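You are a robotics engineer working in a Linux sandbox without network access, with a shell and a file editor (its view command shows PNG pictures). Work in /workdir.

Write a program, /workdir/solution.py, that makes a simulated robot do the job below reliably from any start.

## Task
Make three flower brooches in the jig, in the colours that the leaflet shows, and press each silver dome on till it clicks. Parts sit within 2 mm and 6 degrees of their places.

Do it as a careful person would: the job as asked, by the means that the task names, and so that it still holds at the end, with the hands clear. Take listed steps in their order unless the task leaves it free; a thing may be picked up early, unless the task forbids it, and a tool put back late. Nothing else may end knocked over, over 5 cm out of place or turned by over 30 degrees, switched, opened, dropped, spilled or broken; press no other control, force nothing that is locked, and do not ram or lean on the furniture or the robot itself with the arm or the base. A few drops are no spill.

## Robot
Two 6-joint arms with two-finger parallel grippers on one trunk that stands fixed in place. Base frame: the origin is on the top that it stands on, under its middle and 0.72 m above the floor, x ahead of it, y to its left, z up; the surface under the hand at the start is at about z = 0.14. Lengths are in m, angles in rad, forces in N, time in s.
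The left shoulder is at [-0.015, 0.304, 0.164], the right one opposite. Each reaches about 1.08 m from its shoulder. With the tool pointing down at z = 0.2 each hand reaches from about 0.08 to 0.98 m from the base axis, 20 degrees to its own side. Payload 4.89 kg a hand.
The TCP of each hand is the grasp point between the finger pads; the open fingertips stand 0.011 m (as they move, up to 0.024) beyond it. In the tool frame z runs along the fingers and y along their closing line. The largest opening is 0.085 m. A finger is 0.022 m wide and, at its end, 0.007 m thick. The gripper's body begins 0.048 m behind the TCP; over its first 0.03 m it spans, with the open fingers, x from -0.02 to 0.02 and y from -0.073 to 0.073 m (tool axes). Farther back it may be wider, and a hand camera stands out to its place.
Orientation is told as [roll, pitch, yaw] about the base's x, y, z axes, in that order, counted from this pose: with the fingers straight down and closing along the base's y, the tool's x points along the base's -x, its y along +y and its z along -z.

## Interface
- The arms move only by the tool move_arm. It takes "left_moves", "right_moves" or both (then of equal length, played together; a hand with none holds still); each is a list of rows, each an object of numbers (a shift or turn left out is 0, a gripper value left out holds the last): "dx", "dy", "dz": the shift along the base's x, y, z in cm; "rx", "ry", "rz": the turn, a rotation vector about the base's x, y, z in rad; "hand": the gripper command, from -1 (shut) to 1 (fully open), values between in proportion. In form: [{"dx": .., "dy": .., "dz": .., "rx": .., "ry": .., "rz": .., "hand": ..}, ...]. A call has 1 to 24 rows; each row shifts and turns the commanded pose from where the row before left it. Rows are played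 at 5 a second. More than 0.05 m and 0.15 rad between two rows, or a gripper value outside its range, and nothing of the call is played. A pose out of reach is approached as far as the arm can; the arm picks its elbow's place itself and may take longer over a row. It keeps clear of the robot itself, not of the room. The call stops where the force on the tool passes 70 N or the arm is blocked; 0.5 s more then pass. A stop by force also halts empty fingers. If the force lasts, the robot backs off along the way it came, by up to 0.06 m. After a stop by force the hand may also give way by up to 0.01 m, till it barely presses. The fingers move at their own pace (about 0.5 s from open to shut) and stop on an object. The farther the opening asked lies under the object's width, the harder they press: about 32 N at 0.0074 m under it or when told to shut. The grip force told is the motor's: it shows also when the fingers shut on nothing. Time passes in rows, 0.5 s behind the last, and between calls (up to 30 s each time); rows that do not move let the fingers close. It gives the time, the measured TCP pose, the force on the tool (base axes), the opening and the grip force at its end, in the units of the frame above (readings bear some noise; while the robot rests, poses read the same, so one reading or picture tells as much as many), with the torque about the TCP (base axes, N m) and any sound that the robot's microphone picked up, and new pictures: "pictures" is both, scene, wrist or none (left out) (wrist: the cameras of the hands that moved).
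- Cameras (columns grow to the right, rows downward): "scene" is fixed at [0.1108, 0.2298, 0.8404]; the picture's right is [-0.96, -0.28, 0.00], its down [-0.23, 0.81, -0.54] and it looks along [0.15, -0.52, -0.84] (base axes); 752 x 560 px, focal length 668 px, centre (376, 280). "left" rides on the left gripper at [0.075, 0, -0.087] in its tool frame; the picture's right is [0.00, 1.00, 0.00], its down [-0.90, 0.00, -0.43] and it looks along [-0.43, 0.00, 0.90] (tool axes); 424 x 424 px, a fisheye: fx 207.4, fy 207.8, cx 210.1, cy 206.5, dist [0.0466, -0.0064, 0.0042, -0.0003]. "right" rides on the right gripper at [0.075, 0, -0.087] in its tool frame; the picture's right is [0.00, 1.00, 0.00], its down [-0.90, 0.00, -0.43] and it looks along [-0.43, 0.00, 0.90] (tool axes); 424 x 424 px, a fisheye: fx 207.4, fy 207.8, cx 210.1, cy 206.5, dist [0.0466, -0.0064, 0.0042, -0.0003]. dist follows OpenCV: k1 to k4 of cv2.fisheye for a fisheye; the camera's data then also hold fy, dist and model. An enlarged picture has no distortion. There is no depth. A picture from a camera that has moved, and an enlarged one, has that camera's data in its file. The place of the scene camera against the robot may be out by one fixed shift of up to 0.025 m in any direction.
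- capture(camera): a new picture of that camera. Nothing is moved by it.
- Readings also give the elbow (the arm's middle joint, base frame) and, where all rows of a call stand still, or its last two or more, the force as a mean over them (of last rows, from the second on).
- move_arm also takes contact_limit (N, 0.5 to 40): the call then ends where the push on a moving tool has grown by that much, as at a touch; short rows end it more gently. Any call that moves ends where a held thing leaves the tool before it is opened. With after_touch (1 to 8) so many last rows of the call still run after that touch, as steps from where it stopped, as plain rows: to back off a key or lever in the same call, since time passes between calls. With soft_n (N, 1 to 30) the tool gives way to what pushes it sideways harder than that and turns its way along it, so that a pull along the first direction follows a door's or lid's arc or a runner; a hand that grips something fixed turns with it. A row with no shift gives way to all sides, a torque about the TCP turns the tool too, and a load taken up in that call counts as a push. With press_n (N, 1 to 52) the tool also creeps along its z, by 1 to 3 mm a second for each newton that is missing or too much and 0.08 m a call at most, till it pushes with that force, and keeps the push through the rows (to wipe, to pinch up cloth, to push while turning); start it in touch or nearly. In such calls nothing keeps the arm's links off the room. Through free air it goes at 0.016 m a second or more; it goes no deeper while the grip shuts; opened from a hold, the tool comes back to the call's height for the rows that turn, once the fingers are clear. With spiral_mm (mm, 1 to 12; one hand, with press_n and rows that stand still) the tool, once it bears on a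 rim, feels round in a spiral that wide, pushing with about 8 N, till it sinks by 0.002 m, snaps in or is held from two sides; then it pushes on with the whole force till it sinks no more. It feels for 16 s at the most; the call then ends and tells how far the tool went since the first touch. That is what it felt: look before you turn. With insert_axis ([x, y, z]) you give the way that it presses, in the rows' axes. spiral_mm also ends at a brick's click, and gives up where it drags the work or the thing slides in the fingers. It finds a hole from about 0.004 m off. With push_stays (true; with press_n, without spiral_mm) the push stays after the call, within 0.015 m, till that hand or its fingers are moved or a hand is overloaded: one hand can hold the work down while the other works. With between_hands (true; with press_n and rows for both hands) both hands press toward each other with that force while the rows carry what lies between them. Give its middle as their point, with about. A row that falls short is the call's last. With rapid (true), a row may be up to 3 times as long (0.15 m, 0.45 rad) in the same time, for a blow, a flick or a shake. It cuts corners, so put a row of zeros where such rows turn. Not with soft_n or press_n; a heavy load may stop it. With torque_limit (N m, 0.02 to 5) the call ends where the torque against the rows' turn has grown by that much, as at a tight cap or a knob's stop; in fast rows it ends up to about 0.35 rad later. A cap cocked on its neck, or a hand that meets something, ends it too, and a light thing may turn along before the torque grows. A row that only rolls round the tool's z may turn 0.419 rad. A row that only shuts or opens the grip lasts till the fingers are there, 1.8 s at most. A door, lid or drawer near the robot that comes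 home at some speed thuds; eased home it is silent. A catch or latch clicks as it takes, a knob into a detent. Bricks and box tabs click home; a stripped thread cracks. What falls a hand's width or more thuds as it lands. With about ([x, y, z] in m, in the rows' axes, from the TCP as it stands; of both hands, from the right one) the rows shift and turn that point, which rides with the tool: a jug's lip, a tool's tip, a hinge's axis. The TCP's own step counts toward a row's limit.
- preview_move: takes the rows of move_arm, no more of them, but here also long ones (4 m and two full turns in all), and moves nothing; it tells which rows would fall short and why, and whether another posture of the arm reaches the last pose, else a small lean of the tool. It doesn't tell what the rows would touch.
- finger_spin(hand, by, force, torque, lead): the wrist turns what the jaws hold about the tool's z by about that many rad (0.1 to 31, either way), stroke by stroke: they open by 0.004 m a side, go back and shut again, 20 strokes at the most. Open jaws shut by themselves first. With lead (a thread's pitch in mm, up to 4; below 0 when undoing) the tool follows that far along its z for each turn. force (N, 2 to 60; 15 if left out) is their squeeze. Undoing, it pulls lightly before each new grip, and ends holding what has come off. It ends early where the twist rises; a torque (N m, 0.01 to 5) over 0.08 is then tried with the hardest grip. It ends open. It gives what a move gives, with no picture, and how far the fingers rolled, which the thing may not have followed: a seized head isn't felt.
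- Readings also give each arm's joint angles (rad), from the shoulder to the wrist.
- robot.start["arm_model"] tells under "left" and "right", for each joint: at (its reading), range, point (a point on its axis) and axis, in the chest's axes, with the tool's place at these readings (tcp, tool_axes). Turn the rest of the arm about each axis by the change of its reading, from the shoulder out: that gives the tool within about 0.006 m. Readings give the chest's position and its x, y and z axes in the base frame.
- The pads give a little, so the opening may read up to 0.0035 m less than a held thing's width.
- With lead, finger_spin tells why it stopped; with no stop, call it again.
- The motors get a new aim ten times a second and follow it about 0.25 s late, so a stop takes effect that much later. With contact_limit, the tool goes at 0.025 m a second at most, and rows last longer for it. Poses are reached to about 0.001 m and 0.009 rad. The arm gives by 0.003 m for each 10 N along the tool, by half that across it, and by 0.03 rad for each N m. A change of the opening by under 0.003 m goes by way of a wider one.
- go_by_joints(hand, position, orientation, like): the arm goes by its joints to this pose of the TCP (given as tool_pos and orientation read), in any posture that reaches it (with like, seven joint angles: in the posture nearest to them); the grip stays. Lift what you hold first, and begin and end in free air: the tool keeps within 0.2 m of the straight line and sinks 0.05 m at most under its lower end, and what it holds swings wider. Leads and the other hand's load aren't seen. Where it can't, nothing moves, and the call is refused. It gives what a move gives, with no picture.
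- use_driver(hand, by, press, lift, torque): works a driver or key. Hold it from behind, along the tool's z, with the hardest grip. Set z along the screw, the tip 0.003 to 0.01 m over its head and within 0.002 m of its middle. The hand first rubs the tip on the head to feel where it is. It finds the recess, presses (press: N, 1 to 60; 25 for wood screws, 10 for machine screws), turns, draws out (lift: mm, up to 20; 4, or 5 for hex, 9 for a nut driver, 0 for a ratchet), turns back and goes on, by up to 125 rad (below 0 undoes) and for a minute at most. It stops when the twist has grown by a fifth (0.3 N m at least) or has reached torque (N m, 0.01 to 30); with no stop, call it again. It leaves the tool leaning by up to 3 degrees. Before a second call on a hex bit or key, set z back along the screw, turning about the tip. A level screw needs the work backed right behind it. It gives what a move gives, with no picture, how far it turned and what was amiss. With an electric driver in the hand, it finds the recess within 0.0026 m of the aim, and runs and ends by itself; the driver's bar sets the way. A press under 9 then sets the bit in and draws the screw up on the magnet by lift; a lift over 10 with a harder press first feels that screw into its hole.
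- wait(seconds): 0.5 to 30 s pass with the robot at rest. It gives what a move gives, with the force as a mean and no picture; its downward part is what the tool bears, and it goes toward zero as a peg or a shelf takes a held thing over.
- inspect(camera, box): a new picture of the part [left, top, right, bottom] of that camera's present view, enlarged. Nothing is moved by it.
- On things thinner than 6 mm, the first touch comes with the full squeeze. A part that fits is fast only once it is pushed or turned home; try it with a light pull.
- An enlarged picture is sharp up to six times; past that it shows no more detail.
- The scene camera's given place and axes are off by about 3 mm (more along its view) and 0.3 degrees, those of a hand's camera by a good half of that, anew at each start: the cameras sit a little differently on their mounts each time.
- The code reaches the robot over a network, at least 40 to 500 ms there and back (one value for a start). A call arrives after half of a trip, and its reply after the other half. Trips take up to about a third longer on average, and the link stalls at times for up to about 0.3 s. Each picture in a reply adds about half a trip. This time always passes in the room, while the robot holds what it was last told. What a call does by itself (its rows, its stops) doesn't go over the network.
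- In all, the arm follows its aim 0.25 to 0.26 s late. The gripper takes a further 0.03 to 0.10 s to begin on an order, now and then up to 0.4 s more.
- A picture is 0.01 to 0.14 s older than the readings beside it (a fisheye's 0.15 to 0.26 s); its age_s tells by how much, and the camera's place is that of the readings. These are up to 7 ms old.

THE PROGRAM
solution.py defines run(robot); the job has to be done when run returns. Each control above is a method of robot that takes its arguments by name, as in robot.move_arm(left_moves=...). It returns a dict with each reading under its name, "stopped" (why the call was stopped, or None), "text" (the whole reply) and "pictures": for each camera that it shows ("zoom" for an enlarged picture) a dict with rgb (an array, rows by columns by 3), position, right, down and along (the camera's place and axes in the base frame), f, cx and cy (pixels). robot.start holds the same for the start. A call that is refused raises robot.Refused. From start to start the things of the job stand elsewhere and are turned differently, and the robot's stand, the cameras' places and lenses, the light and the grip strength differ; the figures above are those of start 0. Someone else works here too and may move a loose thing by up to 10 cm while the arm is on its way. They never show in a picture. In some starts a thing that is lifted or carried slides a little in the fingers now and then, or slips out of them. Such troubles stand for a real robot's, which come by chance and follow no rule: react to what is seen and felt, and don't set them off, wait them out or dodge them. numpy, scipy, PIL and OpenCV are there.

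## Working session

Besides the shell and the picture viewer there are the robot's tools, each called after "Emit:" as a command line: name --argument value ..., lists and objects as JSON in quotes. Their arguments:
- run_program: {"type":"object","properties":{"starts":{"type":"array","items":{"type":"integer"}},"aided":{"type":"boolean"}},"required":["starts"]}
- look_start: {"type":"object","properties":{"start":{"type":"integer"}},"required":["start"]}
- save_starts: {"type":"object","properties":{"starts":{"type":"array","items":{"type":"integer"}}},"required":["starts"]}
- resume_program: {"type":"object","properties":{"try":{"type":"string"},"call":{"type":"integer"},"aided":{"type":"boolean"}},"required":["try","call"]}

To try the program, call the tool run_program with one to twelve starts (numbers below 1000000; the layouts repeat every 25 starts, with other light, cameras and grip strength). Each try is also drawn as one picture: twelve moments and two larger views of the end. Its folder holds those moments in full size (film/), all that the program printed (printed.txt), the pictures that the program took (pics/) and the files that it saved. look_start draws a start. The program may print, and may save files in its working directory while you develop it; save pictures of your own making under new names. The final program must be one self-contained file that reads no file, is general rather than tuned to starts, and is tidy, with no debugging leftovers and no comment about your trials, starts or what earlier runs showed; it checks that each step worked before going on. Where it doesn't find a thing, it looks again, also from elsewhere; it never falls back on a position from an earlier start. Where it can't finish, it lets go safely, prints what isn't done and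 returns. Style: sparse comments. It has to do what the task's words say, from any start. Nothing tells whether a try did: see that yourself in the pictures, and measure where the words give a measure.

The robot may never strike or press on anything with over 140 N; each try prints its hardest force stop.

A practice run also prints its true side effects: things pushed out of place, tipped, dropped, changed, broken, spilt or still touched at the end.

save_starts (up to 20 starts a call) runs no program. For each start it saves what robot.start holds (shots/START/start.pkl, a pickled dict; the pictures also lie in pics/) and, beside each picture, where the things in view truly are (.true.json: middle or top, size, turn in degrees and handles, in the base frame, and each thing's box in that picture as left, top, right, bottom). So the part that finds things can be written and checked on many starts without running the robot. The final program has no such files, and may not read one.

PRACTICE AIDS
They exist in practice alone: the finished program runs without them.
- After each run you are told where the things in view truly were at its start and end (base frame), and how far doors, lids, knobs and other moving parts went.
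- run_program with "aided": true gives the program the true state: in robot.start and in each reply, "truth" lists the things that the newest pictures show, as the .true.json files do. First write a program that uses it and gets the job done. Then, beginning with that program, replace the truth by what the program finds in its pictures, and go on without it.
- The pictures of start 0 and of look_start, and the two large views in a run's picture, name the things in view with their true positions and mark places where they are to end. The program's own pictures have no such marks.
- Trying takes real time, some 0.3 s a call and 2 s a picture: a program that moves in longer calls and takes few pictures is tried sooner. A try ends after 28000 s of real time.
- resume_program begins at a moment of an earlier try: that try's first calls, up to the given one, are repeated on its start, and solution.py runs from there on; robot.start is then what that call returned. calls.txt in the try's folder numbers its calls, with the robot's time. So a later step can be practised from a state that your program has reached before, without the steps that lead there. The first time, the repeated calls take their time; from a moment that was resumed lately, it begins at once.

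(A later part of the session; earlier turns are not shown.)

```bash
cd /workdir; ls; wc -l src/*; cat build.sh; cat ev.sh; cat src/b_job.py
```

```text
aided.py
base.py
build.sh
col.pkl
data.py
ev.sh
fix.pkl
geo.py
lay.py
mont.py
old
pics
runs
shots
show.py
solution.py
src
start0
t1.py
t10.py
t11.py
t12.py
t13.py
t14.py
t15.py
t16.py
t17.py
t18.py
t19.py
t2.py
t20.py
t21.py
t3.py
t4.py
t5.py
t6.py
t7.py
t8.py
t9.py
truth.py
v
vis.py
  409 src/a_vision.py
  752 src/b_job.py
  577 src/b_job_v1.bak
   85 src/dev.py
   25 src/drop.py
   17 src/exp1.py
   14 src/exp2.py
   34 src/exp3.py
    2 src/only_prep.py
 1915 total
#!/bin/bash
cd /workdir
if [ "$1" = clean ]; then cat src/a_vision.py src/b_job.py > solution.py
else cat src/a_vision.py src/b_job.py src/dev.py > solution.py; [ -n "$1" ] && cat "$1" >> solution.py; fi
python -c "import solution"
#!/bin/bash
for d in runs/$1*; do echo "== $d"; awk '/=====/{cur=$(NF-2)" "$(NF-1)" "$NF} /> find_jig/{f=1} f&&/FAIL|LOST|DROP|leant|not done|BLOCKED|> follow|> press|> straighten|> scan|> find_fallen|Traceback|spiral|since the first/{ $2="";print "  ["cur"]",$0}' $d/out.txt | cut -c1-130 | sed 's/===== //' | head -${2:-14}; done


DOWN = np.diag([-1., 1., -1.])
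UPRIGHT_REACH = .268      # nearer to its base than this, the arm has to lean the hand
HAND_LENGTH = .245        # from the TCP to the wrist
CARRY = .055              # clears the posts and domes in the jig
CELL = .002
MAP = lattice(.6, CELL) + [.3, -.25, 0]
TILES = ((.43, -.25), (.43, .02), (.16, 0), (.16, -.27), (.17, -.55), (.43, -.52))
MORE_TILES = ((.08, -.1), (.3, -.4), (.32, -.65), (.5, -.4), (.5, -.12), (.32, .1), (.3, -.14))
HAND = np.vstack([[(x, y, z) for x in (-.02, .02) for y in (-.068, .068) for z in (-.048, -.078)],
                  [(.098, y, -.087) for y in (-.02, .02)]] + [arc(.052, z, count=12)[:, :3] for z in (-.08, -.13)])


class Lost(Exception):
    """The part is no longer between the fingers."""


class Blocked(Exception):
    """The hand met something in what should have been free air."""


def frame(yaw, pitch=0., roll=0.):
    return Rotation.from_euler('xyz', [roll, pitch, yaw]).as_matrix() @ DOWN


def tip_length(opening):
    """How far the fingertips stand beyond the TCP; they swing on arcs."""
    return math.sqrt(.05715 ** 2 - (opening / 2 - .006) ** 2) - .033


def cell_of(points):
    index = np.round((np.asarray(points)[..., :2] - MAP[0, 0, :2]) / CELL).astype(int)
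    return tuple(np.moveaxis(np.clip(index, 0, len(MAP) - 1), -1, 0))


def next_aim(misses, play=.0007):
    """The likeliest place of a hole, given where a part has met its rim."""
    spots = lattice(3 * play, play / 3).reshape(-1, 3)
    odds = np.exp(-(apart(spots, (0, 0)) / (2 * play)) ** 2)
    for miss in misses:
        odds *= 1 - .9 * np.exp(-(apart(spots, miss) / play) ** 2)
    return spots[odds.argmax()]


@dataclass
class Grasp:
    position: np.ndarray
    yaw: float
    pitch: float
    width: float

    def raised(self, height):
        """A leaning hand rises outward, where it has room."""
        return self.position + height * (UP + .85 * math.tan(self.pitch) * heading(self.yaw))


@dataclass
class Hold:
    part: Part
    grasp: Grasp
    offset: np.ndarray    # of the part, in the tool's frame
    axis: np.ndarray      # likewise
    turn: float           # of the part against the tool
    width: float


def grasp_on(part, yaw, pitch=0., inset=0.):
    """An upright hand takes a flower along a petal, a leaning one across the two widest petals."""
    kind, ahead, side = part.kind, heading(yaw), heading(yaw + PI / 2)
    centre, width = part.position + kind.tips * part.axis + inset * ahead, kind.width
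    if part.tipped:
        centre, width = part.position + WAIST * part.axis, width if kind.petal else 2 * kind.radius
        centre[2] = max(centre[2] - .007, .001)
    elif kind.petal:
        petals = np.array([kind.petal[0] * heading(part.yaw + i * FIFTH) for i in range(5)])
        left, right = petals[np.argmax(petals @ side)], petals[np.argmin(petals @ side)]
        width = (left - right) @ side + 2 * kind.petal[1]
        centre = centre + ((left + right) / 2 if pitch else side * ((left + right) @ side) / 2)
    if pitch:
        centre = centre + .004 * math.tan(PI / 4 - pitch) * ahead
    lowest_corner = [-.011 if pitch else 0, 0, tip_length(width)]
    return Grasp(centre - frame(yaw, pitch) @ lowest_corner, yaw, pitch, width)


def righting(axis):
    """The hand's pitch that best stands up a part with this axis in the tool's frame, and the tilt then left."""
    pitch = float(np.clip(math.atan2(axis[0], -axis[2]), -.75, .95))
    return pitch, math.acos(min(1., (frame(0, pitch) @ axis)[2]))


class Arm:
    def __init__(self, robot):
        self.robot, self.reply = robot, robot.start
        chest = np.array(robot.start['chest axes']).T
        first_joint = robot.start['chest position'] + chest @ robot.start['arm_model']['right']['point'][0]
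        self.base = first_joint * [1, 1, 0]
        self.lens = robot.start['pictures']['right']
        self.mount = self.axes.T @ (self.lens['position'] - self.position)
        self.mount_axes = self.axes.T @ np.array([self.lens[name] for name in ('right', 'down', 'along')]).T
        self.fix = np.zeros(6)
        self.hold = None
        self.clicked = False

    @property
    def position(self):
        return np.array(self.reply['right_tool_pos'])

    @property
    def yaw(self):
        return self.reply['right_orientation'][2]

    @property
    def pitch(self):
        return self.reply['right_orientation'][1]

    @property
    def axes(self):
        return frame(*self.reply['right_orientation'][::-1])

    @property
    def opening(self):
        return self.reply['right_grip_width']

    @property
    def load(self):
        """Where the underside of the held part is."""
        return self.position + self.axes @ self.hold.offset

    def bearing(self, point):
        return math.atan2(point[1] - self.base[1], point[0] - self.base[0])

    def play(self, **arguments):
        """Play rows and tell whether they were stopped short."""
        self.reply = self.robot.move_arm(**arguments)
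        self.clicked |= 'snap' in self.reply['text']
        if self.hold and self.opening < self.hold.width - .003:
            self.hold = None
            raise Lost('a part slipped out')
        if 'passed its limit' in (self.reply['stopped'] or ''):
            raise Blocked('the hand met something')
        return self.reply['stopped']

    def park_left(self):
        shift = 100 * (np.array([.4, .45, .32]) - self.reply['left_tool_pos'])
        count = math.ceil(np.linalg.norm(shift) / 4)
        self.play(left_moves=[dict(zip(('dx', 'dy', 'dz'), (shift / count).tolist()))] * count)

    def rows(self, poses):
        rows, (position, axes) = [], (self.position, self.axes)
        for next_position, next_axes in poses:
            change = [*(100 * (next_position - position)), *Rotation.from_matrix(next_axes @ axes.T).as_rotvec()]
            rows.append(dict(zip(('dx', 'dy', 'dz', 'rx', 'ry', 'rz'), map(float, change))))
            position, axes = next_position, next_axes
        return rows

    def path(self, goal, yaw, pitch, step):
        """A straight line, bent round the arm's base and turning within the wrist's range."""
        ends = [[*point, self.bearing(point) + wrap(turn - self.bearing(point) + .4) - .4, lean,
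                 min(apart(point, self.base), .3)]
                for point, turn, lean in ((self.position, self.yaw, self.pitch), (goal, yaw, pitch))]
        way = np.linspace(*ends, 100)
        outward = (way[:, :3] - self.base) * [1, 1, 0]
        way[:, :3] += outward * np.maximum(way[:, 5] / np.linalg.norm(outward, axis=1) - 1, 0)[:, None]
        change = np.diff(way, axis=0)
        effort = np.maximum(np.linalg.norm(change[:, :3], axis=1) / step, np.hypot(*change[:, 3:5].T) / .125)
        effort = np.append(0, np.cumsum(effort + 1e-9))
        marks = np.linspace(0, effort[-1], math.ceil(effort[-1]) + 1)[1:]
        way = np.column_stack([np.interp(marks, effort, column) for column in way.T])
        return [(row[:3], frame(*row[3:5])) for row in way]

    def go(self, goal, yaw=None, pitch=0., step=.04, **limits):
        """Move the TCP; False if it met something on the way."""
        yaw = self.yaw if yaw is None else yaw
        for _ in range(8):
            rows = self.rows(self.path(np.array(goal, float), yaw, pitch, step))
            stopped = self.play(right_moves=rows[:24], **limits)
            if stopped and 'left the tool' not in stopped:
                return False
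            if not stopped and len(rows) <= 24:
                break
        return True

    def settle(self, goal, yaw, pitch=0., within=.0005, **limits):
        for _ in range(5):
            if apart(goal, self.position) < within and abs(goal[2] - self.position[2]) < .0007:
                break
            if not self.go(goal, yaw, pitch, **limits):
                return False
        return True

    def shift(self, height, step=.02, **limits):
        """Move straight up or down; False if it met something."""
        count = max(1, math.ceil(abs(height) / step))
        return not any(self.play(right_moves=[dict(dz=100 * height / count)] * min(24, count - i), **limits)
                       for i in range(0, count, 24))

    def rise(self, height):
        if self.position[2] < height - .005:
            here = Grasp(self.position, self.yaw, self.pitch if self.pitch > .1 else 0., 0.)
            lift, cramped = height - self.position[2], apart(self.position, self.base) < UPRIGHT_REACH
            self.go(here.raised(lift) if cramped else self.position + lift * UP, here.yaw, here.pitch, step=.02)

    def grip(self, opening):
        self.play(right_moves=[dict(hand=float(np.clip(opening / .0425 - 1, -1, 1)))])

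    def let_go(self, gap=.008):
        self.hold = None
        self.grip(self.opening + gap)

    def reaches(self, grasp):
        poses = [(grasp.raised(height), frame(grasp.yaw, grasp.pitch)) for height in (.06, .04, .02, .01, 0)]
        way = self.path(poses[0][0], grasp.yaw, grasp.pitch, .2)
        rows = self.rows(way[-2::-3][::-1] + poses)
        return 'fall short' not in self.robot.preview_move(right_moves=rows)['text']

    def look_at(self, points):
        """An enlarged picture of the part of the fisheye's view that holds these points."""
        local = (points - self.position - self.axes @ self.mount) @ self.axes @ self.mount_axes
        off_axis = np.hypot(local[:, 0], local[:, 1]) + 1e-9
        angle = np.arctan2(off_axis, local[:, 2])
        radius = angle * np.polyval([*self.lens['dist'][::-1], 1], angle ** 2)
        pixels = self.lens['f'] * local[:, :2] * (radius / off_axis)[:, None] + [self.lens['cx'], self.lens['cy']]
        size = np.array(self.lens['rgb'].shape[1::-1])
        low = np.clip(pixels.min(0), 0, size - 24)
        high = np.clip(pixels.max(0), low + 24, size)
        reply = self.robot.inspect(camera='right', box=[int(v) for v in (*low, *high)])
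        return View(reply['pictures']['zoom'], self.fix)

    def look(self, centre, radius):
        return self.look_at(arc(radius, 0, count=16)[:, :3] + centre)

    def look_down(self, centre, radius, stand):
        """Look at a place with the hand at `stand` from it, or as near to that as the arm can come."""
        stand = np.array([centre[0], centre[1], 0]) + stand
        stand += heading(self.bearing(stand)) * max(0, (.19 if stand[2] > .25 else .25) - apart(stand, self.base))
        self.rise(.16)
        self.go(stand, 0.)
        return self.look(centre, radius)


class Bench:
    """What the hand camera has shown of the table, the jig and the loose parts."""

    def __init__(self, arm):
        self.arm = arm
        self.parts = []
        self.stacks = [[] for _ in POCKETS]
        self.table = np.zeros(MAP.shape[:2], bool)
        self.blue = np.zeros(MAP.shape[:2], bool)
        self.space = None
        self.jig, self.jig_yaw = None, 0.

    @property
    def fitted(self):
        return [part for stack in self.stacks for part in stack]

    def pocket(self, index):
        return self.jig + turned(POCKETS[index], self.jig_yaw)

    def from_jig(self, points):
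        local = turned(points - self.jig, -self.jig_yaw)[..., :2]
        return np.linalg.norm(np.maximum(np.abs(local) - JIG_HALF, 0), axis=-1)

    def survey(self, tiles, height=.27):
        for x, y in tiles:
            self.scan(np.array([x, y, 0]), height)

    def scan(self, centre, height):
        """Look down on a patch of the table and enlarge whatever might be a part."""
        half = .5 * (height + .09)
        view = self.arm.look_down(centre, half, (.075, 0, height))
        plain = self.map_table(view)
        for guess in candidates(view, centre + .007 * UP, half + .02, upright_shapes(), .42) * [1, 1, 0]:
            if plain[cell_of(guess + arc(.036, 0)[:, :3])].mean() > .3 and self.room(guess) > .004:
                self.identify(guess, half / 3)

    def find_fallen(self, lost, place):
        """Look for a part that may lie anyhow and on anything near `place`."""
        arm, kind, centre = self.arm, lost.kind, np.array([place[0], place[1], JIG_TOP])
        self.forget(lost)
        arm.grip(.07)
        wide = arm.look_down(centre, .15, (.075, 0, .2))
        known = self.parts + [part for part in self.fitted if part.kind is kind or not kind.petal]
        taken = [wide.at_height(part.position + WAIST * UP, JIG_TOP) for part in known]
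        shapes = [fallen_outline(kind, UP, np.zeros(3), attitude) for row in attitudes(kind) for attitude in row]
        guesses = [guess for guess in candidates(wide, centre, .16, shapes, .25)
                   if self.space[cell_of(guess)] > -.01 and all(apart(guess, spot) > .008 for spot in taken)]
        found = []
        for guess in guesses[:14]:
            views = [arm.look_down(guess, .045, (.03, aside, .165)) for aside in (-.08, .08)]
            part = fit_fallen(views, kind, np.array([wide.at_height(guess, z) for z in np.arange(.004, .046, .003)]))
            new = all(apart(part.position, other.position) > .006 for other in known)
            if new and part.score > kind.proof - .04 and part.colour == lost.colour:
                found.append(part)
                if part.score > kind.proof + .05:
                    break
        if found:
            part = max(found, key=lambda fit: fit.score)
            part.failed = lost.failed
            if not part.mislaid:
                part.position[2], part.axis = 0, UP
            self.parts.append(part)

    def map_table(self, view):
        """Add the wide plain areas that join up with the known table."""
        colours = view.sample(tint(cv2.GaussianBlur(view.rgb, (0, 0), 1.3)), MAP)
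        steepness = np.sqrt(sum((g * g).sum(2) for g in gradients(colours)))
        plain = (steepness < .044) & view.covers(MAP)
        labels, count = ndimage.label(ndimage.binary_erosion(plain, iterations=2))
        shared = np.bincount(labels[self.table if self.table.any() else plain], minlength=count + 1)
< truncated lines 372-485 >
...in an upright hand's reach with this much bare room, and the yaw for a hand leaning over it."""
        self.measure_space()
        spots = MAP[::5, ::5].reshape(-1, 3)
        yaws = np.arctan2(*(spots - self.arm.base).T[1::-1]) + (.3 if pitch else 0)
        lean = math.sin(pitch) * np.column_stack([np.cos(yaws), np.sin(yaws), 0 * yaws])
        reach = apart([spots, spots + HAND_LENGTH * lean], self.arm.base).min(0)
        cost = (apart(spots, near) + 10 * np.maximum(room - self.room(spots), 0)
                + 4 * np.maximum(.12 - self.space[cell_of(spots)], 0)
                + 10 * np.maximum(-self.space[cell_of(spots + 1.4 * HAND_LENGTH * lean)], 0)
                + 50 * np.maximum(UPRIGHT_REACH + .022 - reach, 0))
        return spots[cost.argmin()], yaws[cost.argmin()]


class Job:
    def __init__(self, robot):
        self.arm = Arm(robot)
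        self.bench = Bench(self.arm)
        self.design = None
        self.clicks = [False for _ in POCKETS]
        self.askew = [[] for _ in POCKETS]

    def prepare(self):
        self.arm.park_left()
        self.arm.rise(.28)
        self.bench.survey(TILES)
        if not self.bench.find_jig():
            self.bench.survey(MORE_TILES)
            if not self.bench.find_jig():
                raise Unfinished('the jig was not found')
        self.design = self.read_leaflet()

    def read_leaflet(self):
        arm = self.arm
        for ahead, aside in ((.42, -.05), (.44, -.16), (.42, .08), (.38, -.3), (.38, .22)):
            arm.go([ahead, self.bench.jig[1] + aside, .2], 0., -.75)
            wide = arm.look(arm.position + [.16, 0, -.14], .2)
            for corners in panels(wide):
                middle = corners.mean(0)
                around = middle + .7 * np.ptp(corners, axis=0).max() * arc(1, 0)[:, :2]
                close = arm.look_at(wide.eye + .3 * wide.rays(around))
                for score, flowers in (read_panel(close, c) for c in panels(close)):
                    if score > .6 and len({part.colour for pair in flowers for part in pair.values()}) == 6:
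                        return flowers
        raise Unfinished('the leaflet could not be read')

    def wanted(self, kind, index):
        """Colour and yaw that the leaflet shows for a flower."""
        shown = self.design[index].get(kind)
        return (shown.colour, shown.yaw + self.bench.jig_yaw) if shown else ('', 0.)

    def locate(self, kind, index):
        colour = self.wanted(kind, index)[0]
        for tile in (*MORE_TILES, *TILES, None):
            known = [part for part in self.bench.parts
                     if part.kind is kind and part.colour == colour and len(part.failed) < 8]
            if known:
                return min(known, key=lambda part: apart(part.position, self.bench.pocket(index)) - part.mislaid)
            if tile:
                self.bench.survey([tile])
        raise Unfinished(f'no {colour} {kind.name} was found'.replace('  ', ' '))

    def pick_up(self, part):
        """Take a part after a close look; False if it has to be tried again."""
        arm, bench = self.arm, self.bench
        way = next((way for way in bench.grasps(part)[:40] if arm.reaches(grasp_on(part, *way))), None)
        if way is None:
            bench.forget(part)
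            return False
        grasp = grasp_on(part, *way)
        hemmed_in = bench.space[cell_of(part.position)] < .11
        arm.grip(grasp.width + .016)
        arm.go(grasp.raised(.13 if hemmed_in else .06), grasp.yaw, grasp.pitch)
        if hemmed_in and not arm.go(grasp.raised(.06), grasp.yaw, grasp.pitch, step=.004, contact_limit=5):
            part.failed.append(grasp)
            arm.rise(.16)
            return False
        if not part.mislaid:
            sight = fit_part(arm.look(part.position, .045), part.kind, part.position, .012)
            if not sight.seen:
                bench.forget(part)
                arm.rise(.16)
                bench.scan(part.position, .2)
                return False
            turn = wrap(sight.yaw - part.yaw, FIFTH) if part.kind.petal else 0.
            changed = apart(sight.position, part.position) > .007 or abs(turn) > .1 or sight.colour != part.colour
            part.position, part.yaw, part.colour = sight.position, sight.yaw, sight.colour
            if changed:
                arm.rise(.16 if hemmed_in else .09)
                return False
            grasp = grasp_on(part, way[0] + turn, *way[1:])
        if not self.seize(part, grasp):
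            part.failed.append(grasp)
            arm.rise(.16 if hemmed_in or part.mislaid else .09)
            if part.mislaid:
                bench.find_fallen(part, part.position)
            return False
        bench.forget(part)
        arm.go(grasp.raised(CARRY - part.position[2] + .025 * part.tipped), grasp.yaw, grasp.pitch, step=.02)
        if hemmed_in and not grasp.pitch:
            arm.go(bench.open_spot(part.position, 0)[0] + arm.position[2] * UP, grasp.yaw, step=.03)
        return True

    def seize(self, part, grasp):
        """Lower the open fingers round a part, shut them and see how it lies between them."""
        arm, pose = self.arm, (grasp.yaw, grasp.pitch)
        heights = (.03, .008 if part.tipped else .003)
        if not all(arm.go(grasp.raised(height), *pose, step=.004, contact_limit=5) for height in heights):
            return False
        arm.settle(grasp.position, *pose, within=.0009, contact_limit=6)
        arm.grip(grasp.width - .009)
        if abs(arm.opening - grasp.width) > .003:
            arm.grip(grasp.width + .016)
            return False
        sight = fit_part(arm.look(part.position + .008 * UP, part.kind.radius + .016), part.kind, part.position, .003)
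        if sight.score < .5 or part.tipped:
            sight = part
        offset = arm.axes.T @ (sight.position - arm.position)
        if not part.kind.petal:
            offset[1] = 0
        arm.hold = Hold(part, grasp, offset, arm.axes.T @ part.axis, sight.yaw - arm.yaw, arm.opening)
        return True

    def set_down(self):
        """Stand the held part on a bare place, where an upright hand can take it."""
        arm, hold = self.arm, self.arm.hold
        pitch = righting(hold.axis)[0] if hold.part.tipped else hold.grasp.pitch
        spot, yaw = self.bench.open_spot(arm.load, .07, pitch)
        goal = spot - frame(yaw, pitch) @ hold.offset
        arm.go(goal + max(CARRY, arm.load[2]) * UP, yaw, pitch, step=.03)
        arm.go(goal + .012 * UP, yaw, pitch, step=.006, contact_limit=4)
        arm.shift(goal[2] - .003 - arm.position[2], step=.0015, contact_limit=3)
        part = Part(hold.part.kind, arm.load * [1, 1, 0], arm.yaw + hold.turn, 1, hold.part.colour)
        self.bench.parts.append(part)
        arm.let_go(.012)
        arm.rise(goal[2] + .06)
        if hold.part.mislaid:
            part.failed = hold.part.failed + [hold.grasp]
            self.bench.find_fallen(part, spot)

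    def sight_jig(self, view):
        """How far a close view puts the jig from its known place, and how sure that is."""
        position, _, score = fit_jig(view, self.bench.jig, [self.bench.jig_yaw], .003)
        return (position - self.bench.jig) * (score > .4), score

    def track(self, view):
        """Allow for a part that has slid down in the fingers; a back is too well hidden by them."""
        arm, hold = self.arm, self.arm.hold
        if hold.part.kind is not BACK:
            sight = fit_part(view, hold.part.kind, arm.load - .001 * UP, .005, np.array([arm.axes[:, 1], UP]))
            if sight.score > .42:
                hold.offset, hold.turn = arm.axes.T @ (sight.position - arm.position), sight.yaw - arm.yaw

    def fit(self, index):
        """Lower the held part into its pocket or onto its post; False if it would not go."""
        arm, hold, kind = self.arm, self.arm.hold, self.arm.hold.part.kind
        target, square = self.bench.pocket(index), wrap(self.bench.jig_yaw, PI)

        def pose(height):
            yaw = square + (wrap(self.wanted(kind, index)[1] - hold.turn - square, FIFTH) if kind.petal else 0)
            return target + height * UP - frame(yaw) @ hold.offset, yaw

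        def lower(height, force=6):
            return arm.shift(height - arm.load[2], step=.001, contact_limit=force)

        arm.go(*pose(CARRY), step=.03)
        arm.go(*pose(kind.entry + .009))
        view = arm.look(arm.load - .012 * heading(arm.yaw), .05)
        target += self.sight_jig(view)[0]
        self.track(view)
        arm.go(*pose(kind.entry + .002), step=.001, contact_limit=4)
        arm.clicked = False
        misses = []
        while len(misses) < 10:
            height = arm.load[2] + (.0015 if misses else 0)
            goal, yaw = pose(height)
            arm.settle(goal + next_aim(misses), yaw, contact_limit=4)
            if lower(min(height, kind.entry) - .004) or arm.load[2] < kind.entry - .0025:
                break
            misses.append(arm.load - target)
        if kind is DOME:
            for force in (13, 25):
                if not arm.clicked and arm.load[2] < kind.entry:
                    lower(kind.seat - .008, force)
            self.clicks[index] = arm.clicked
        else:
            lower(kind.seat - .003)
        if arm.load[2] > kind.entry - .0015:
            arm.rise(pose(CARRY)[0][2])
            return False
        arm.shift(.002 if kind is DOME else .0005)
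        if kind is not DOME:
            goal, yaw = pose(arm.load[2])
            arm.settle(goal + next_aim(misses), yaw, within=.0008, contact_limit=4)
        arm.let_go()
        return True

    def press(self, index):
        """Press a dome home with the shut fingertips."""
        arm, pocket = self.arm, self.bench.pocket(index)
        arm.grip(0)
        arm.go(pocket + (.058 + tip_length(0)) * UP)
        arm.settle(pocket + (.054 + tip_length(0)) * UP, arm.yaw, contact_limit=4)
        arm.clicked = False
        arm.shift(-.018, step=.001, contact_limit=25)
        self.clicks[index] = arm.clicked
        arm.rise(.1)

    def examine(self, index, again=True):
        """Look at a pocket from above; the view and the pocket's middle in it."""
        arm, pocket, square = self.arm, self.bench.pocket(index), wrap(self.bench.jig_yaw, PI)
        arm.rise(.09)
        arm.go(pocket + .03 * heading(square) + .1 * UP, square)
        view = arm.look(pocket + .025 * UP, .045)
        shift, score = self.sight_jig(view)
        if score < .5 and again:
            self.bench.follow_jig()
            return self.examine(index, False)
        return view, pocket + shift

    def straighten(self, part, error):
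        arm = self.arm
        yaw = wrap(part.yaw + PI / 2 - error / 2, FIFTH / 2) + error / 2
        grasp = grasp_on(part, yaw)
        arm.grip(grasp.width + .012)
        arm.go(grasp.raised(.04), yaw)
        if self.seize(part, grasp):
            arm.go(part.position - frame(yaw - error) @ arm.hold.offset, yaw - error)
            arm.let_go()

    def sits(self, kind, index):
        """Whether a part is in its brooch; on the way, set right what is askew or loose."""
        for last in (False, False, False, True):
            view, pocket = self.examine(index)
            part = fit_part(view, kind, pocket + kind.seat * UP, .004)
            if not part.seen or apart(part.position, pocket) > .0025 or part.colour != self.wanted(kind, index)[0]:
                return False
            flowers = [fit_part(view, flower, pocket + flower.seat * UP, .003)
                       for flower in (LARGE, SMALL) if flower.seat <= kind.seat]
            errors = [(flower, wrap(flower.yaw - self.wanted(flower.kind, index)[1], FIFTH)) for flower in flowers]
            self.askew[index] = [(flower, error) for flower, error in errors if abs(error) > math.radians(3.5)]
            loose = kind is DOME and not self.clicks[index]
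            if last or not (self.askew[index] or loose):
                return True
            if self.askew[index]:
                self.straighten(*self.askew[index][0])
            else:
                self.press(index)

    def recheck(self, index):
        """Make sure of the jig and of a brooch's top part."""
        stack = self.bench.stacks[index]
        if not stack:
            self.examine(index)
        elif not self.sits(stack[-1].kind, index):
            self.bench.find_fallen(stack.pop(), self.bench.pocket(index))

    def add(self, kind, index):
        """One try at adding the next part to a brooch."""
        arm, bench = self.arm, self.bench
        part = self.locate(kind, index)
        try:
            if not self.pick_up(part):
                return
            if arm.hold.grasp.pitch or part.mislaid:
                self.set_down()
                return
            if not self.fit(index):
                self.set_down()
                self.recheck(index)
                return
        except Lost:
            arm.let_go(.02)
        place = arm.position
        if apart(place, bench.pocket(index)) < .03 and self.sits(kind, index):
            bench.stacks[index].append(Part(kind, bench.pocket(index) + kind.seat * UP, 0., 1., part.colour))
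        else:
            bench.find_fallen(part, place)

    def build(self, index, height):
        stack, tries = self.bench.stacks[index], 0
        while len(stack) < height:
            tries += 1
            if tries > 20:
                raise Unfinished(f'its {KINDS[len(stack)].name} could not be fitted')
            try:
                self.add(KINDS[len(stack)], index)
            except (Lost, Blocked):
                self.withdraw()

    def verify(self, index):
        self.recheck(index)
        self.build(index, len(KINDS))
        if not self.clicks[index]:
            raise Unfinished('its dome did not click home')
        if self.askew[index]:
            raise Unfinished('a flower is askew')

    def assemble(self):
        steps = [partial(self.build, height=layer + 1) for layer in range(len(KINDS))] + [self.verify]
        brooches = list(range(len(POCKETS)))
        for step in steps:
            for index in brooches.copy():
                try:
                    step(index)
                except Unfinished as reason:
                    print(f'Brooch {index + 1} is not done: {reason}.')
                    brooches.remove(index)

    def withdraw(self):
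        """Put down whatever is held and raise the hand clear."""
        arm = self.arm
        with suppress(Lost, Blocked):
            if arm.hold:
                arm.rise(arm.position[2] + CARRY - arm.load[2])
                self.set_down()
        with suppress(Blocked):
            arm.let_go(.012)
            arm.rise(.22)


def run(robot):
    job = Job(robot)
    try:
        job.prepare()
        job.assemble()
    except (Unfinished, Lost, Blocked, robot.Refused) as reason:
        print(f'The brooches are not done: {reason}.')
    job.withdraw()
```

```bash
cd /workdir; cat src/a_vision.py
```

```text
"""Make three flower brooches in the jig, using the right arm and its hand camera."""
import math
from contextlib import suppress
from dataclasses import dataclass, field
from functools import partial

import cv2
import numpy as np
from scipy import ndimage
from scipy.optimize import minimize
from scipy.spatial.transform import Rotation

PI = math.pi
FIFTH = 2 * PI / 5
UP = np.array([0., 0., 1.])
LEVEL = np.eye(3)[:2]


@dataclass(frozen=True)
class Kind:
    name: str
    radius: float
    width: float          # between the pads
    tips: float           # fingertips over its underside when gripped
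    entry: float          # height of its underside as it meets the pocket or post
    seat: float           # height of its underside in the brooch
    proof: float          # least edge score that counts as seeing it
    colours: tuple = ()
    petal: tuple = ()     # distance from the middle, radius, height


BACK = Kind('back', .012, .006, .011, .016, .010, .51)
LARGE = Kind('large flower', .0256, .048, .0008, .041, .0185, .58,
             ('pink', 'orange', 'green'), (.01525, .01035, .0046))
SMALL = Kind('small flower', .0179, .033, .0008, .041, .0268, .61,
             ('red', 'yellow', 'white'), (.01065, .0072, .0044))
DOME = Kind('dome', .009, .0175, .0018, .041, .0345, .44)
KINDS = (BACK, LARGE, SMALL, DOME)
WAIST = .0045             # height of a part's widest place
HUES = {'pink': 330, 'orange': 28, 'green': 145, 'red': 357, 'yellow': 50}

JIG_HALF = np.array([.033, .11])
JIG_TOP = .016
POCKETS = np.array([[.007, y, 0] for y in (-.075, 0, .075)])


@dataclass(eq=False)
class Part:
    kind: Kind
    position: np.ndarray  # middle of its underside
    yaw: float            # direction of a petal
    score: float
    colour: str = ''
    axis: np.ndarray = field(default_factory=UP.copy)
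    failed: list = field(default_factory=list)

    @property
    def seen(self):
        return self.score > self.kind.proof

    @property
    def tipped(self):
        return self.axis[2] < (.85 if self.kind is BACK else .98)

    @property
    def mislaid(self):
        return self.axis[2] < .98 or self.position[2] > .005


class Unfinished(Exception):
    pass


def wrap(angle, period=2 * PI):
    return (angle + period / 2) % period - period / 2


def heading(yaw):
    return np.array([math.cos(yaw), math.sin(yaw), 0.])


def turned(points, yaw):
    return points @ Rotation.from_euler('z', yaw).as_matrix().T


def apart(a, b):
    return np.linalg.norm(np.asarray(a)[..., :2] - np.asarray(b)[..., :2], axis=-1)


def lattice(reach, step, axes=LEVEL):
    ticks = np.arange(-round(reach / step), round(reach / step) + 1) * step
    return np.stack(np.meshgrid(ticks, ticks, indexing='ij'), -1) @ axes


# Outlines are arrays of edge samples, each row a point and its tangent.

def arc(radius, z, centre=(0, 0), middle=0., half=PI, count=36):
    a = middle + half * ((2 * np.arange(count) + 1) / count - 1)
    c, s = np.cos(a), np.sin(a)
    return np.column_stack([centre[0] + radius * c, centre[1] + radius * s, z + 0 * a, -s, c, 0 * a])


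def segment(a, b, count):
    a, b = np.array(a, float), np.array(b, float)
    points = a + np.outer(np.arange(count) + .5, b - a) / count
    return np.hstack([points, np.tile((b - a) / math.dist(a, b), (count, 1))])


def rectangle(centre, half, z, step):
    corners = [(*(np.array(centre) + np.multiply(half, s)), z) for s in ((-1, -1), (1, -1), (1, 1), (-1, 1))]
    return np.vstack([segment(a, b, round(math.dist(a, b) / step))
                      for a, b in zip(corners, corners[1:] + corners[:1])])


def placed(outline, position, yaw=0.):
    return np.hstack([turned(outline[:, :3], yaw) + position, turned(outline[:, 3:], yaw)])


def part_outline(kind, eye, yaw):
    """The edges that a part standing at the origin shows to a camera at `eye`."""
    near = math.atan2(eye[1], eye[0])
    if kind is BACK:
        side = .003 * heading(near + PI / 2)
        lean = round(16 * min(1., math.hypot(*eye[:2]) / eye[2]))
        post = [segment(s * side + .011 * UP, s * side + .029 * UP, lean) for s in (-1, 1) if lean]
        return np.vstack([arc(.01195, .0086, count=48), arc(.0016, .0316, count=12), arc(.003, .0298, count=18),
                          arc(.0119, .0015, middle=near, half=1.2, count=10)] + post)
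    if kind is DOME:
        return np.vstack([arc(.0078, .0102, count=44), arc(.0035, .0129, count=20), arc(.0044, .012, count=20),
                          arc(.0059, .0114, middle=near, half=1.8, count=12),
                          arc(.0066, .0104, middle=near, half=1.8, count=12),
                          arc(.0088, .0007, middle=near, half=1.3, count=14)])
    distance, radius, z = kind.petal
    rim = np.vstack([arc(radius, z, distance * heading(a), a, 1.35, 16) for a in yaw + FIFTH * np.arange(5)])
    # The rim is rounded, so its silhouette runs low on the near side and high on the far side.
    out, ray = np.cross(rim[:, 3:], UP), eye - rim[:, :3]
    slope = np.arctan2(-(out * ray).sum(1), ray[:, 2])[:, None]
    rim[:, :3] += .0055 * (out * (np.cos(slope) - 1) + UP * np.sin(slope))
    return rim


def side_outline(kind, eye):
    """The edges of a back or dome that is seen from the side or from below."""
    near, below = math.atan2(eye[1], eye[0]), -eye[2] / np.linalg.norm(eye)
    slant = math.sqrt(1 - below ** 2) + 1e-6

    def flanks(radius, low, high):
        side, count = radius * heading(near + PI / 2), round(slant * (high - low) / .001)
        return [segment(s * side + low * UP, s * side + high * UP, count) for s in (-1, 1) if count > 0]

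    radius, low, high = (.0119, .0004, .0084) if kind is BACK else (.0089, 0., .0092)
    front, rear = (low, high) if below > 0 else (high, low)
    pieces = [arc(radius, front, count=40), arc(radius, rear, middle=near, half=1.5, count=20)]
    pieces += flanks(radius, low, high)
    if kind is BACK:
        pieces += flanks(.003, high + radius * max(0, below) / slant, .03)
    elif below > .15:
        pieces += [arc(.004, 0., count=24)]
    else:
        pieces += [arc(r, z, middle=near, half=1.5, count=10) for r, z in ((.0066, .0104), (.0035, .0129))]
    return np.vstack(pieces)


def fallen_outline(kind, eye, waist, attitude):
    """The edges of a part that is turned any way about its waist."""
    eye = attitude.inv().apply(eye - waist) + WAIST * UP
    from_above = kind.petal or eye[2] > .6 * np.linalg.norm(eye)
    outline = part_outline(kind, eye, 0.) if from_above else side_outline(kind, eye)
    return np.hstack([attitude.apply(outline[:, :3] - WAIST * UP) + waist, attitude.apply(outline[:, 3:])])


def attitudes(kind):
    """For each tilt at which a part may lie, a coarse choice of ways to be turned."""
    tilts = (.1, .3, .55, .8) if kind.petal else (.01, .5, 1.1, 1.6, 2.) + (2.4, 3.1) * (kind is DOME)
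    spins = np.arange(6) * FIFTH / 6 if kind.petal else [0.]
    return [[Rotation.from_euler('zyz', [spin - toward, tilt, toward])
             for toward in np.linspace(-PI, PI, round(1 + 20 * math.sin(tilt)), endpoint=False) for spin in spins]
            for tilt in tilts]


def jig_outline():
    tabs = [rectangle((-.0265, y), (.00405, .0151), JIG_TOP, .003) for y in POCKETS[:, 1]]
    rims = [arc(.0126, JIG_TOP, pocket, count=24) for pocket in POCKETS]
    return np.vstack([rectangle((0, 0), (.0333, .11), JIG_TOP, .008)] + tabs + rims)


def tint(rgb):
    """Log brightness and two log colour ratios, the ratios weighted up against shadows."""
    r, g, b = np.moveaxis(np.log(rgb + 10), -1, 0)
    return np.stack([(r + g + b) / 3, 2 * (r - g), 2 * (g - b)], -1)


def gradients(image):
    return [cv2.Sobel(image, -1, i, 1 - i) / 8 for i in (1, 0)]


def edge_field(rgb, sigma):
    """Edge directions as double-angle vectors, evened out for local contrast."""
    gx, gy = gradients(sigma * tint(cv2.GaussianBlur(rgb, (0, 0), sigma)))
    strength = np.sqrt((gx * gx + gy * gy).sum(2)) + 1e-6
    level = cv2.GaussianBlur(strength, (0, 0), 2.5 * sigma) + strength / 2 + .012
    return np.dstack([(gx * gx - gy * gy).sum(2), 2 * (gx * gy).sum(2)]) / (strength * level)[..., None]


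def normals(tangents, balanced):
    """What an edge field holds along these tangents; balanced, they do not answer to mere stripes."""
    angle = 2 * np.arctan2(tangents[:, 1], tangents[:, 0])
    vectors = -np.column_stack([np.cos(angle), np.sin(angle)])
    return (vectors - balanced * vectors.mean(0)) / len(vectors)


class View:
    """An undistorted picture whose camera pose is corrected by `fix` (shift and turn, camera axes)."""

    def __init__(self, picture, fix=np.zeros(6)):
        self.picture = picture
        self.rgb = np.asarray(picture['rgb'], np.float32)
        self.focal, self.centre = picture['f'], np.array([picture['cx'], picture['cy']])
        self.fields = {}
        self.correct(fix)

    def correct(self, fix):
        axes = np.array([self.picture[name] for name in ('right', 'down', 'along')], float).T
        self.eye = np.array(self.picture['position']) + axes @ fix[:3]
        self.axes = axes @ Rotation.from_rotvec(fix[3:]).as_matrix()

    def project(self, points):
        local = (points - self.eye) @ self.axes
        return self.centre + self.focal * local[..., :2] / np.maximum(local[..., 2:], 1e-3)

    def rays(self, pixels):
        return np.column_stack([(pixels - self.centre) / self.focal, np.ones(len(pixels))]) @ self.axes.T

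    def at_height(self, point, z):
        """What lies on the same line of sight as `point`, at another height."""
        return self.eye + (point - self.eye) * (z - self.eye[2]) / (point[2] - self.eye[2])

    def covers(self, points, margin=2):
        pixels = self.project(points)
        return ((pixels > margin) & (pixels < np.array(self.rgb.shape[1::-1]) - 1 - margin)).all(-1)

    def sample(self, image, points):
        pixels = self.project(points).astype(np.float32)
        return cv2.remap(image, pixels[..., 0], pixels[..., 1], cv2.INTER_LINEAR)

    def support(self, outline, shifts, blur, balanced=False):
        """How well the picture's edges, blurred by `blur` m, bear out an outline at each shift (-1 to 1)."""
        points = outline[:, :3] + shifts.mean(0)
        depth = (points.mean(0) - self.eye) @ self.axes[:, 2]
        sigma = round(2 * float(np.clip(blur * self.focal / depth, 1, 12))) / 2
        if sigma not in self.fields:
            self.fields[sigma] = edge_field(self.rgb, sigma)
        along = self.project(points + 1e-4 * outline[:, 3:]) - self.project(points)
        edges = self.sample(self.fields[sigma], outline[:, :3] + shifts[:, None])
        return np.einsum('spc,pc->s', edges, normals(along, balanced))


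def align(view, outline_at, position, reach, yaws, lever, axes=LEVEL):
    """Coarse-to-fine search for the position and yaw at which an outline fits best."""
    for step in (.0008, .0003, .0001) if lever else (.0003, .0001):
        shifts = lattice(reach, step, axes).reshape(-1, 3)
        scores = np.array([view.support(outline_at(position, yaw), shifts, step) for yaw in yaws])
        i, j = np.unravel_index(scores.argmax(), scores.shape)
        position, yaw = position + shifts[j], yaws[i]
        reach = min(reach, 1.6 * step)
        yaws = yaw + np.linspace(-1, 1, 7) * 1.6 * step / lever if lever else [yaw]
    return position, yaw, float(scores.max())


def fit_part(view, kind, guess, reach, axes=LEVEL):
    def outline_at(position, yaw):
        return placed(part_outline(kind, view.eye - position, yaw), position)

    yaws, lever = (np.arange(12) * FIFTH / 12, kind.petal[0]) if kind.petal else ([0.], 0)
    part = Part(kind, *align(view, outline_at, guess, reach, yaws, lever, axes))
    if kind.petal:
        part.colour = petal_colour(view, part)
    return part


def fit_fallen(views, kind, ray):
    """The pose of a part that lies anyhow, somewhere along a row of points, from views on two sides."""
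    def support(waist, attitude, shifts, blur):
        return np.mean([view.support(fallen_outline(kind, view.eye, waist, attitude), shifts, blur, True)
                        for view in views], 0)

    def cost(x, blur):
        return -support(x[:3] / 1000, Rotation.from_rotvec(x[3:] / 20) * attitude, np.zeros((1, 3)), blur)[0]

    middle, fits = ray.mean(0), []
    shifts = (ray[:, None, None] - middle + lattice(.0045, .0015)).reshape(-1, 3)
    for choices in attitudes(kind):
        scores = np.array([support(middle, choice, shifts, .0007) for choice in choices])
        i, j = np.unravel_index(scores.argmax(), scores.shape)
        attitude, x = choices[i], np.append(1000 * (middle + shifts[j]), np.zeros(3))
        for blur in (.0007, .0003):
            x = minimize(cost, x, (blur,), 'BFGS', options=dict(eps=.05, gtol=1e-3, maxiter=25)).x
        first, _, axis = (Rotation.from_rotvec(x[3:] / 20) * attitude).as_matrix().T
        # Seen from below, a dome or back is a plain ring, which other things pass for too easily.
        doubt = {DOME: .1, BACK: 1.}.get(kind, 0.) if axis[2] < -.7 else 0.
        score = -cost(x, blur) - doubt
        fits.append(Part(kind, x[:3] / 1000 - WAIST * axis, math.atan2(first[1], first[0]), score, axis=axis))
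    part = max(fits, key=lambda fit: fit.score)
    if kind.petal:
        part.colour = petal_colour(views[0], part)
    return part


def fit_jig(view, guess, yaws, reach):
    """With a single yaw, only the position is sought, from the part of the jig that is in view."""
    outline = jig_outline()
    if len(yaws) == 1:
        outline = outline[view.covers(placed(outline, guess, yaws[0])[:, :3], 8)]
    return align(view, lambda position, yaw: placed(outline, position, yaw), guess, reach, yaws,
                 .06 if len(yaws) > 1 else 0)


def petal_colour(view, part):
    """Judged by the most vivid spots, since bright light washes the rest out."""
    angles = (part.yaw + FIFTH * np.arange(5)[:, None] + np.linspace(-.2, .2, 9)).ravel()
    spokes = np.cross(part.axis, [heading(a - PI / 2) for a in angles])
    points = part.position + .006 * part.axis + np.multiply.outer(part.kind.radius * np.linspace(.76, .91, 5), spokes)
    rgb = view.sample(cv2.GaussianBlur(view.rgb, (0, 0), 1), points).reshape(-1, 3)
    vivid = np.median(rgb[np.argsort(np.ptp(rgb, axis=1))[-len(rgb) // 5:]], 0)
    red, green, blue = vivid / (vivid.max() + 20)
    if 'white' in part.kind.colours and min(red, green) - blue < .17 and red - max(green, blue) < .35:
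        return 'white'
    hue = cv2.cvtColor(vivid[None, None] / 255, cv2.COLOR_RGB2HSV)[0, 0, 0]
    return min((c for c in part.kind.colours if c in HUES), key=lambda c: abs(wrap(hue - HUES[c], 360)))


def upright_shapes():
    return [arc(.012, 0, count=90), arc(.008, 0, count=60)] + [
        part_outline(kind, UP, yaw) for kind in (LARGE, SMALL) for yaw in np.arange(9) * FIFTH / 9]


def candidates(view, centre, half, shapes, least):
    """Places at the height of `centre` where a wide view shows one of the shapes, best first."""
    step, size = .001, 41
    points = lattice(half, step) + centre
    inside = view.covers(points, 5)
    edges = edge_field(view.sample(view.rgb, points), 1.2) * inside[..., None]
    best = 0
    for shape in shapes:
        kernel = np.zeros((2 * size + 1, 2 * size + 1, 2), np.float32)
        i, j = (np.round(shape[:, :2] / step).astype(int) + size).T
        np.add.at(kernel, (i, j), normals(shape[:, [4, 3]], True))
        best = np.maximum(best, sum(cv2.filter2D(edges[..., c], -1, kernel[..., c], borderType=cv2.BORDER_CONSTANT)
                                    for c in (0, 1)))
    peaks = (best == ndimage.maximum_filter(best, 35)) & (best > least) & inside
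    return points[peaks][np.argsort(-best[peaks])]


def calibrate(views, position, yaw):
    """Fit the hand camera's mounting error and the jig's pose to views from several sides."""
    outline, still = jig_outline(), np.zeros((1, 3))
    scale = np.array([.001, .001, .01] + [.001] * 3 + [.007] * 3)

    def cost(x, blur):
        x = x * scale
        jig = placed(outline, position + [x[0], x[1], 0], yaw + x[2])
        for view in views:
            view.correct(x[3:])
        return -np.mean([view.support(jig, still, blur)[0] for view in views])

    x = np.zeros(9)
    for blur in (.003, .0014, .0005):
        x = minimize(cost, x, (blur,), 'BFGS', options=dict(eps=.02, gtol=1e-4, maxiter=60)).x
    score, x = -cost(x, blur), x * scale
    return x[3:], position + [x[0], x[1], 0], yaw + x[2], score


def panels(view):
    """Corners of the dark oblongs on paper: the leaflet's drawings of the jig."""
    brightness = tint(cv2.GaussianBlur(view.rgb, (0, 0), 1))[..., 0]
    paper = ndimage.grey_closing(cv2.medianBlur(brightness, 5), int(.17 * view.focal))
    dark = ndimage.binary_opening(paper - brightness > .35, np.ones((int(view.focal / 90) | 1,) * 2))
    found = []
    for contour in cv2.findContours(dark.astype(np.uint8), cv2.RETR_LIST, cv2.CHAIN_APPROX_NONE)[0]:
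        hull = cv2.convexHull(contour)
        corners = cv2.approxPolyDP(hull, .025 * cv2.arcLength(hull, True), True)[:, 0].astype(np.float32)
        if len(corners) != 4 or cv2.contourArea(contour) < .8 * cv2.contourArea(hull):
            continue
        sides = np.linalg.norm(corners - np.roll(corners, -1, 0), axis=1)
        if sides[0] < sides[1]:
            corners, sides = np.roll(corners, 1, 0), np.roll(sides, 1)
        if sides[0] > .15 * view.focal and 2 < sides[::2].sum() / sides[1::2].sum() < 6:
            found.append(corners)
    return found


def read_panel(view, corners):
    """The flowers of a drawing from above, in the jig's frame: a large and a small one for each pocket."""
    size, height, per_metre = (520, 220), 10., 2000
    target = np.array([(-1, -1), (1, -1), (1, 1), (-1, 1)]) * JIG_HALF[::-1] * per_metre + np.divide(size, 2)
    readings = []
    for ordered in (corners, np.roll(corners, 2, 0)):
        warp = cv2.getPerspectiveTransform(ordered, np.float32(target))
        flat = cv2.warpPerspective(view.rgb, warp, size, borderMode=cv2.BORDER_REPLICATE)
        paper = np.median(flat[np.r_[:30, -30:0]], (0, 1))
        sheet = View(dict(rgb=flat * 220 / (paper + 1), position=height * UP, right=(0, 1, 0), down=(1, 0, 0),
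                          along=-UP, f=per_metre * height, cx=size[0] / 2, cy=size[1] / 2))
        position, yaw, _ = fit_jig(sheet, np.zeros(3), [-.01, 0., .01], .002)
        flowers = [{kind: fit_part(sheet, kind, position + turned(pocket, yaw), .002) for kind in (LARGE, SMALL)}
                   for pocket in POCKETS]
        for part in (part for pair in flowers for part in pair.values()):
            part.yaw -= yaw
        readings.append((np.mean([part.score for pair in flowers for part in pair.values()]), flowers))
    return max(readings, key=lambda reading: reading[0])
```

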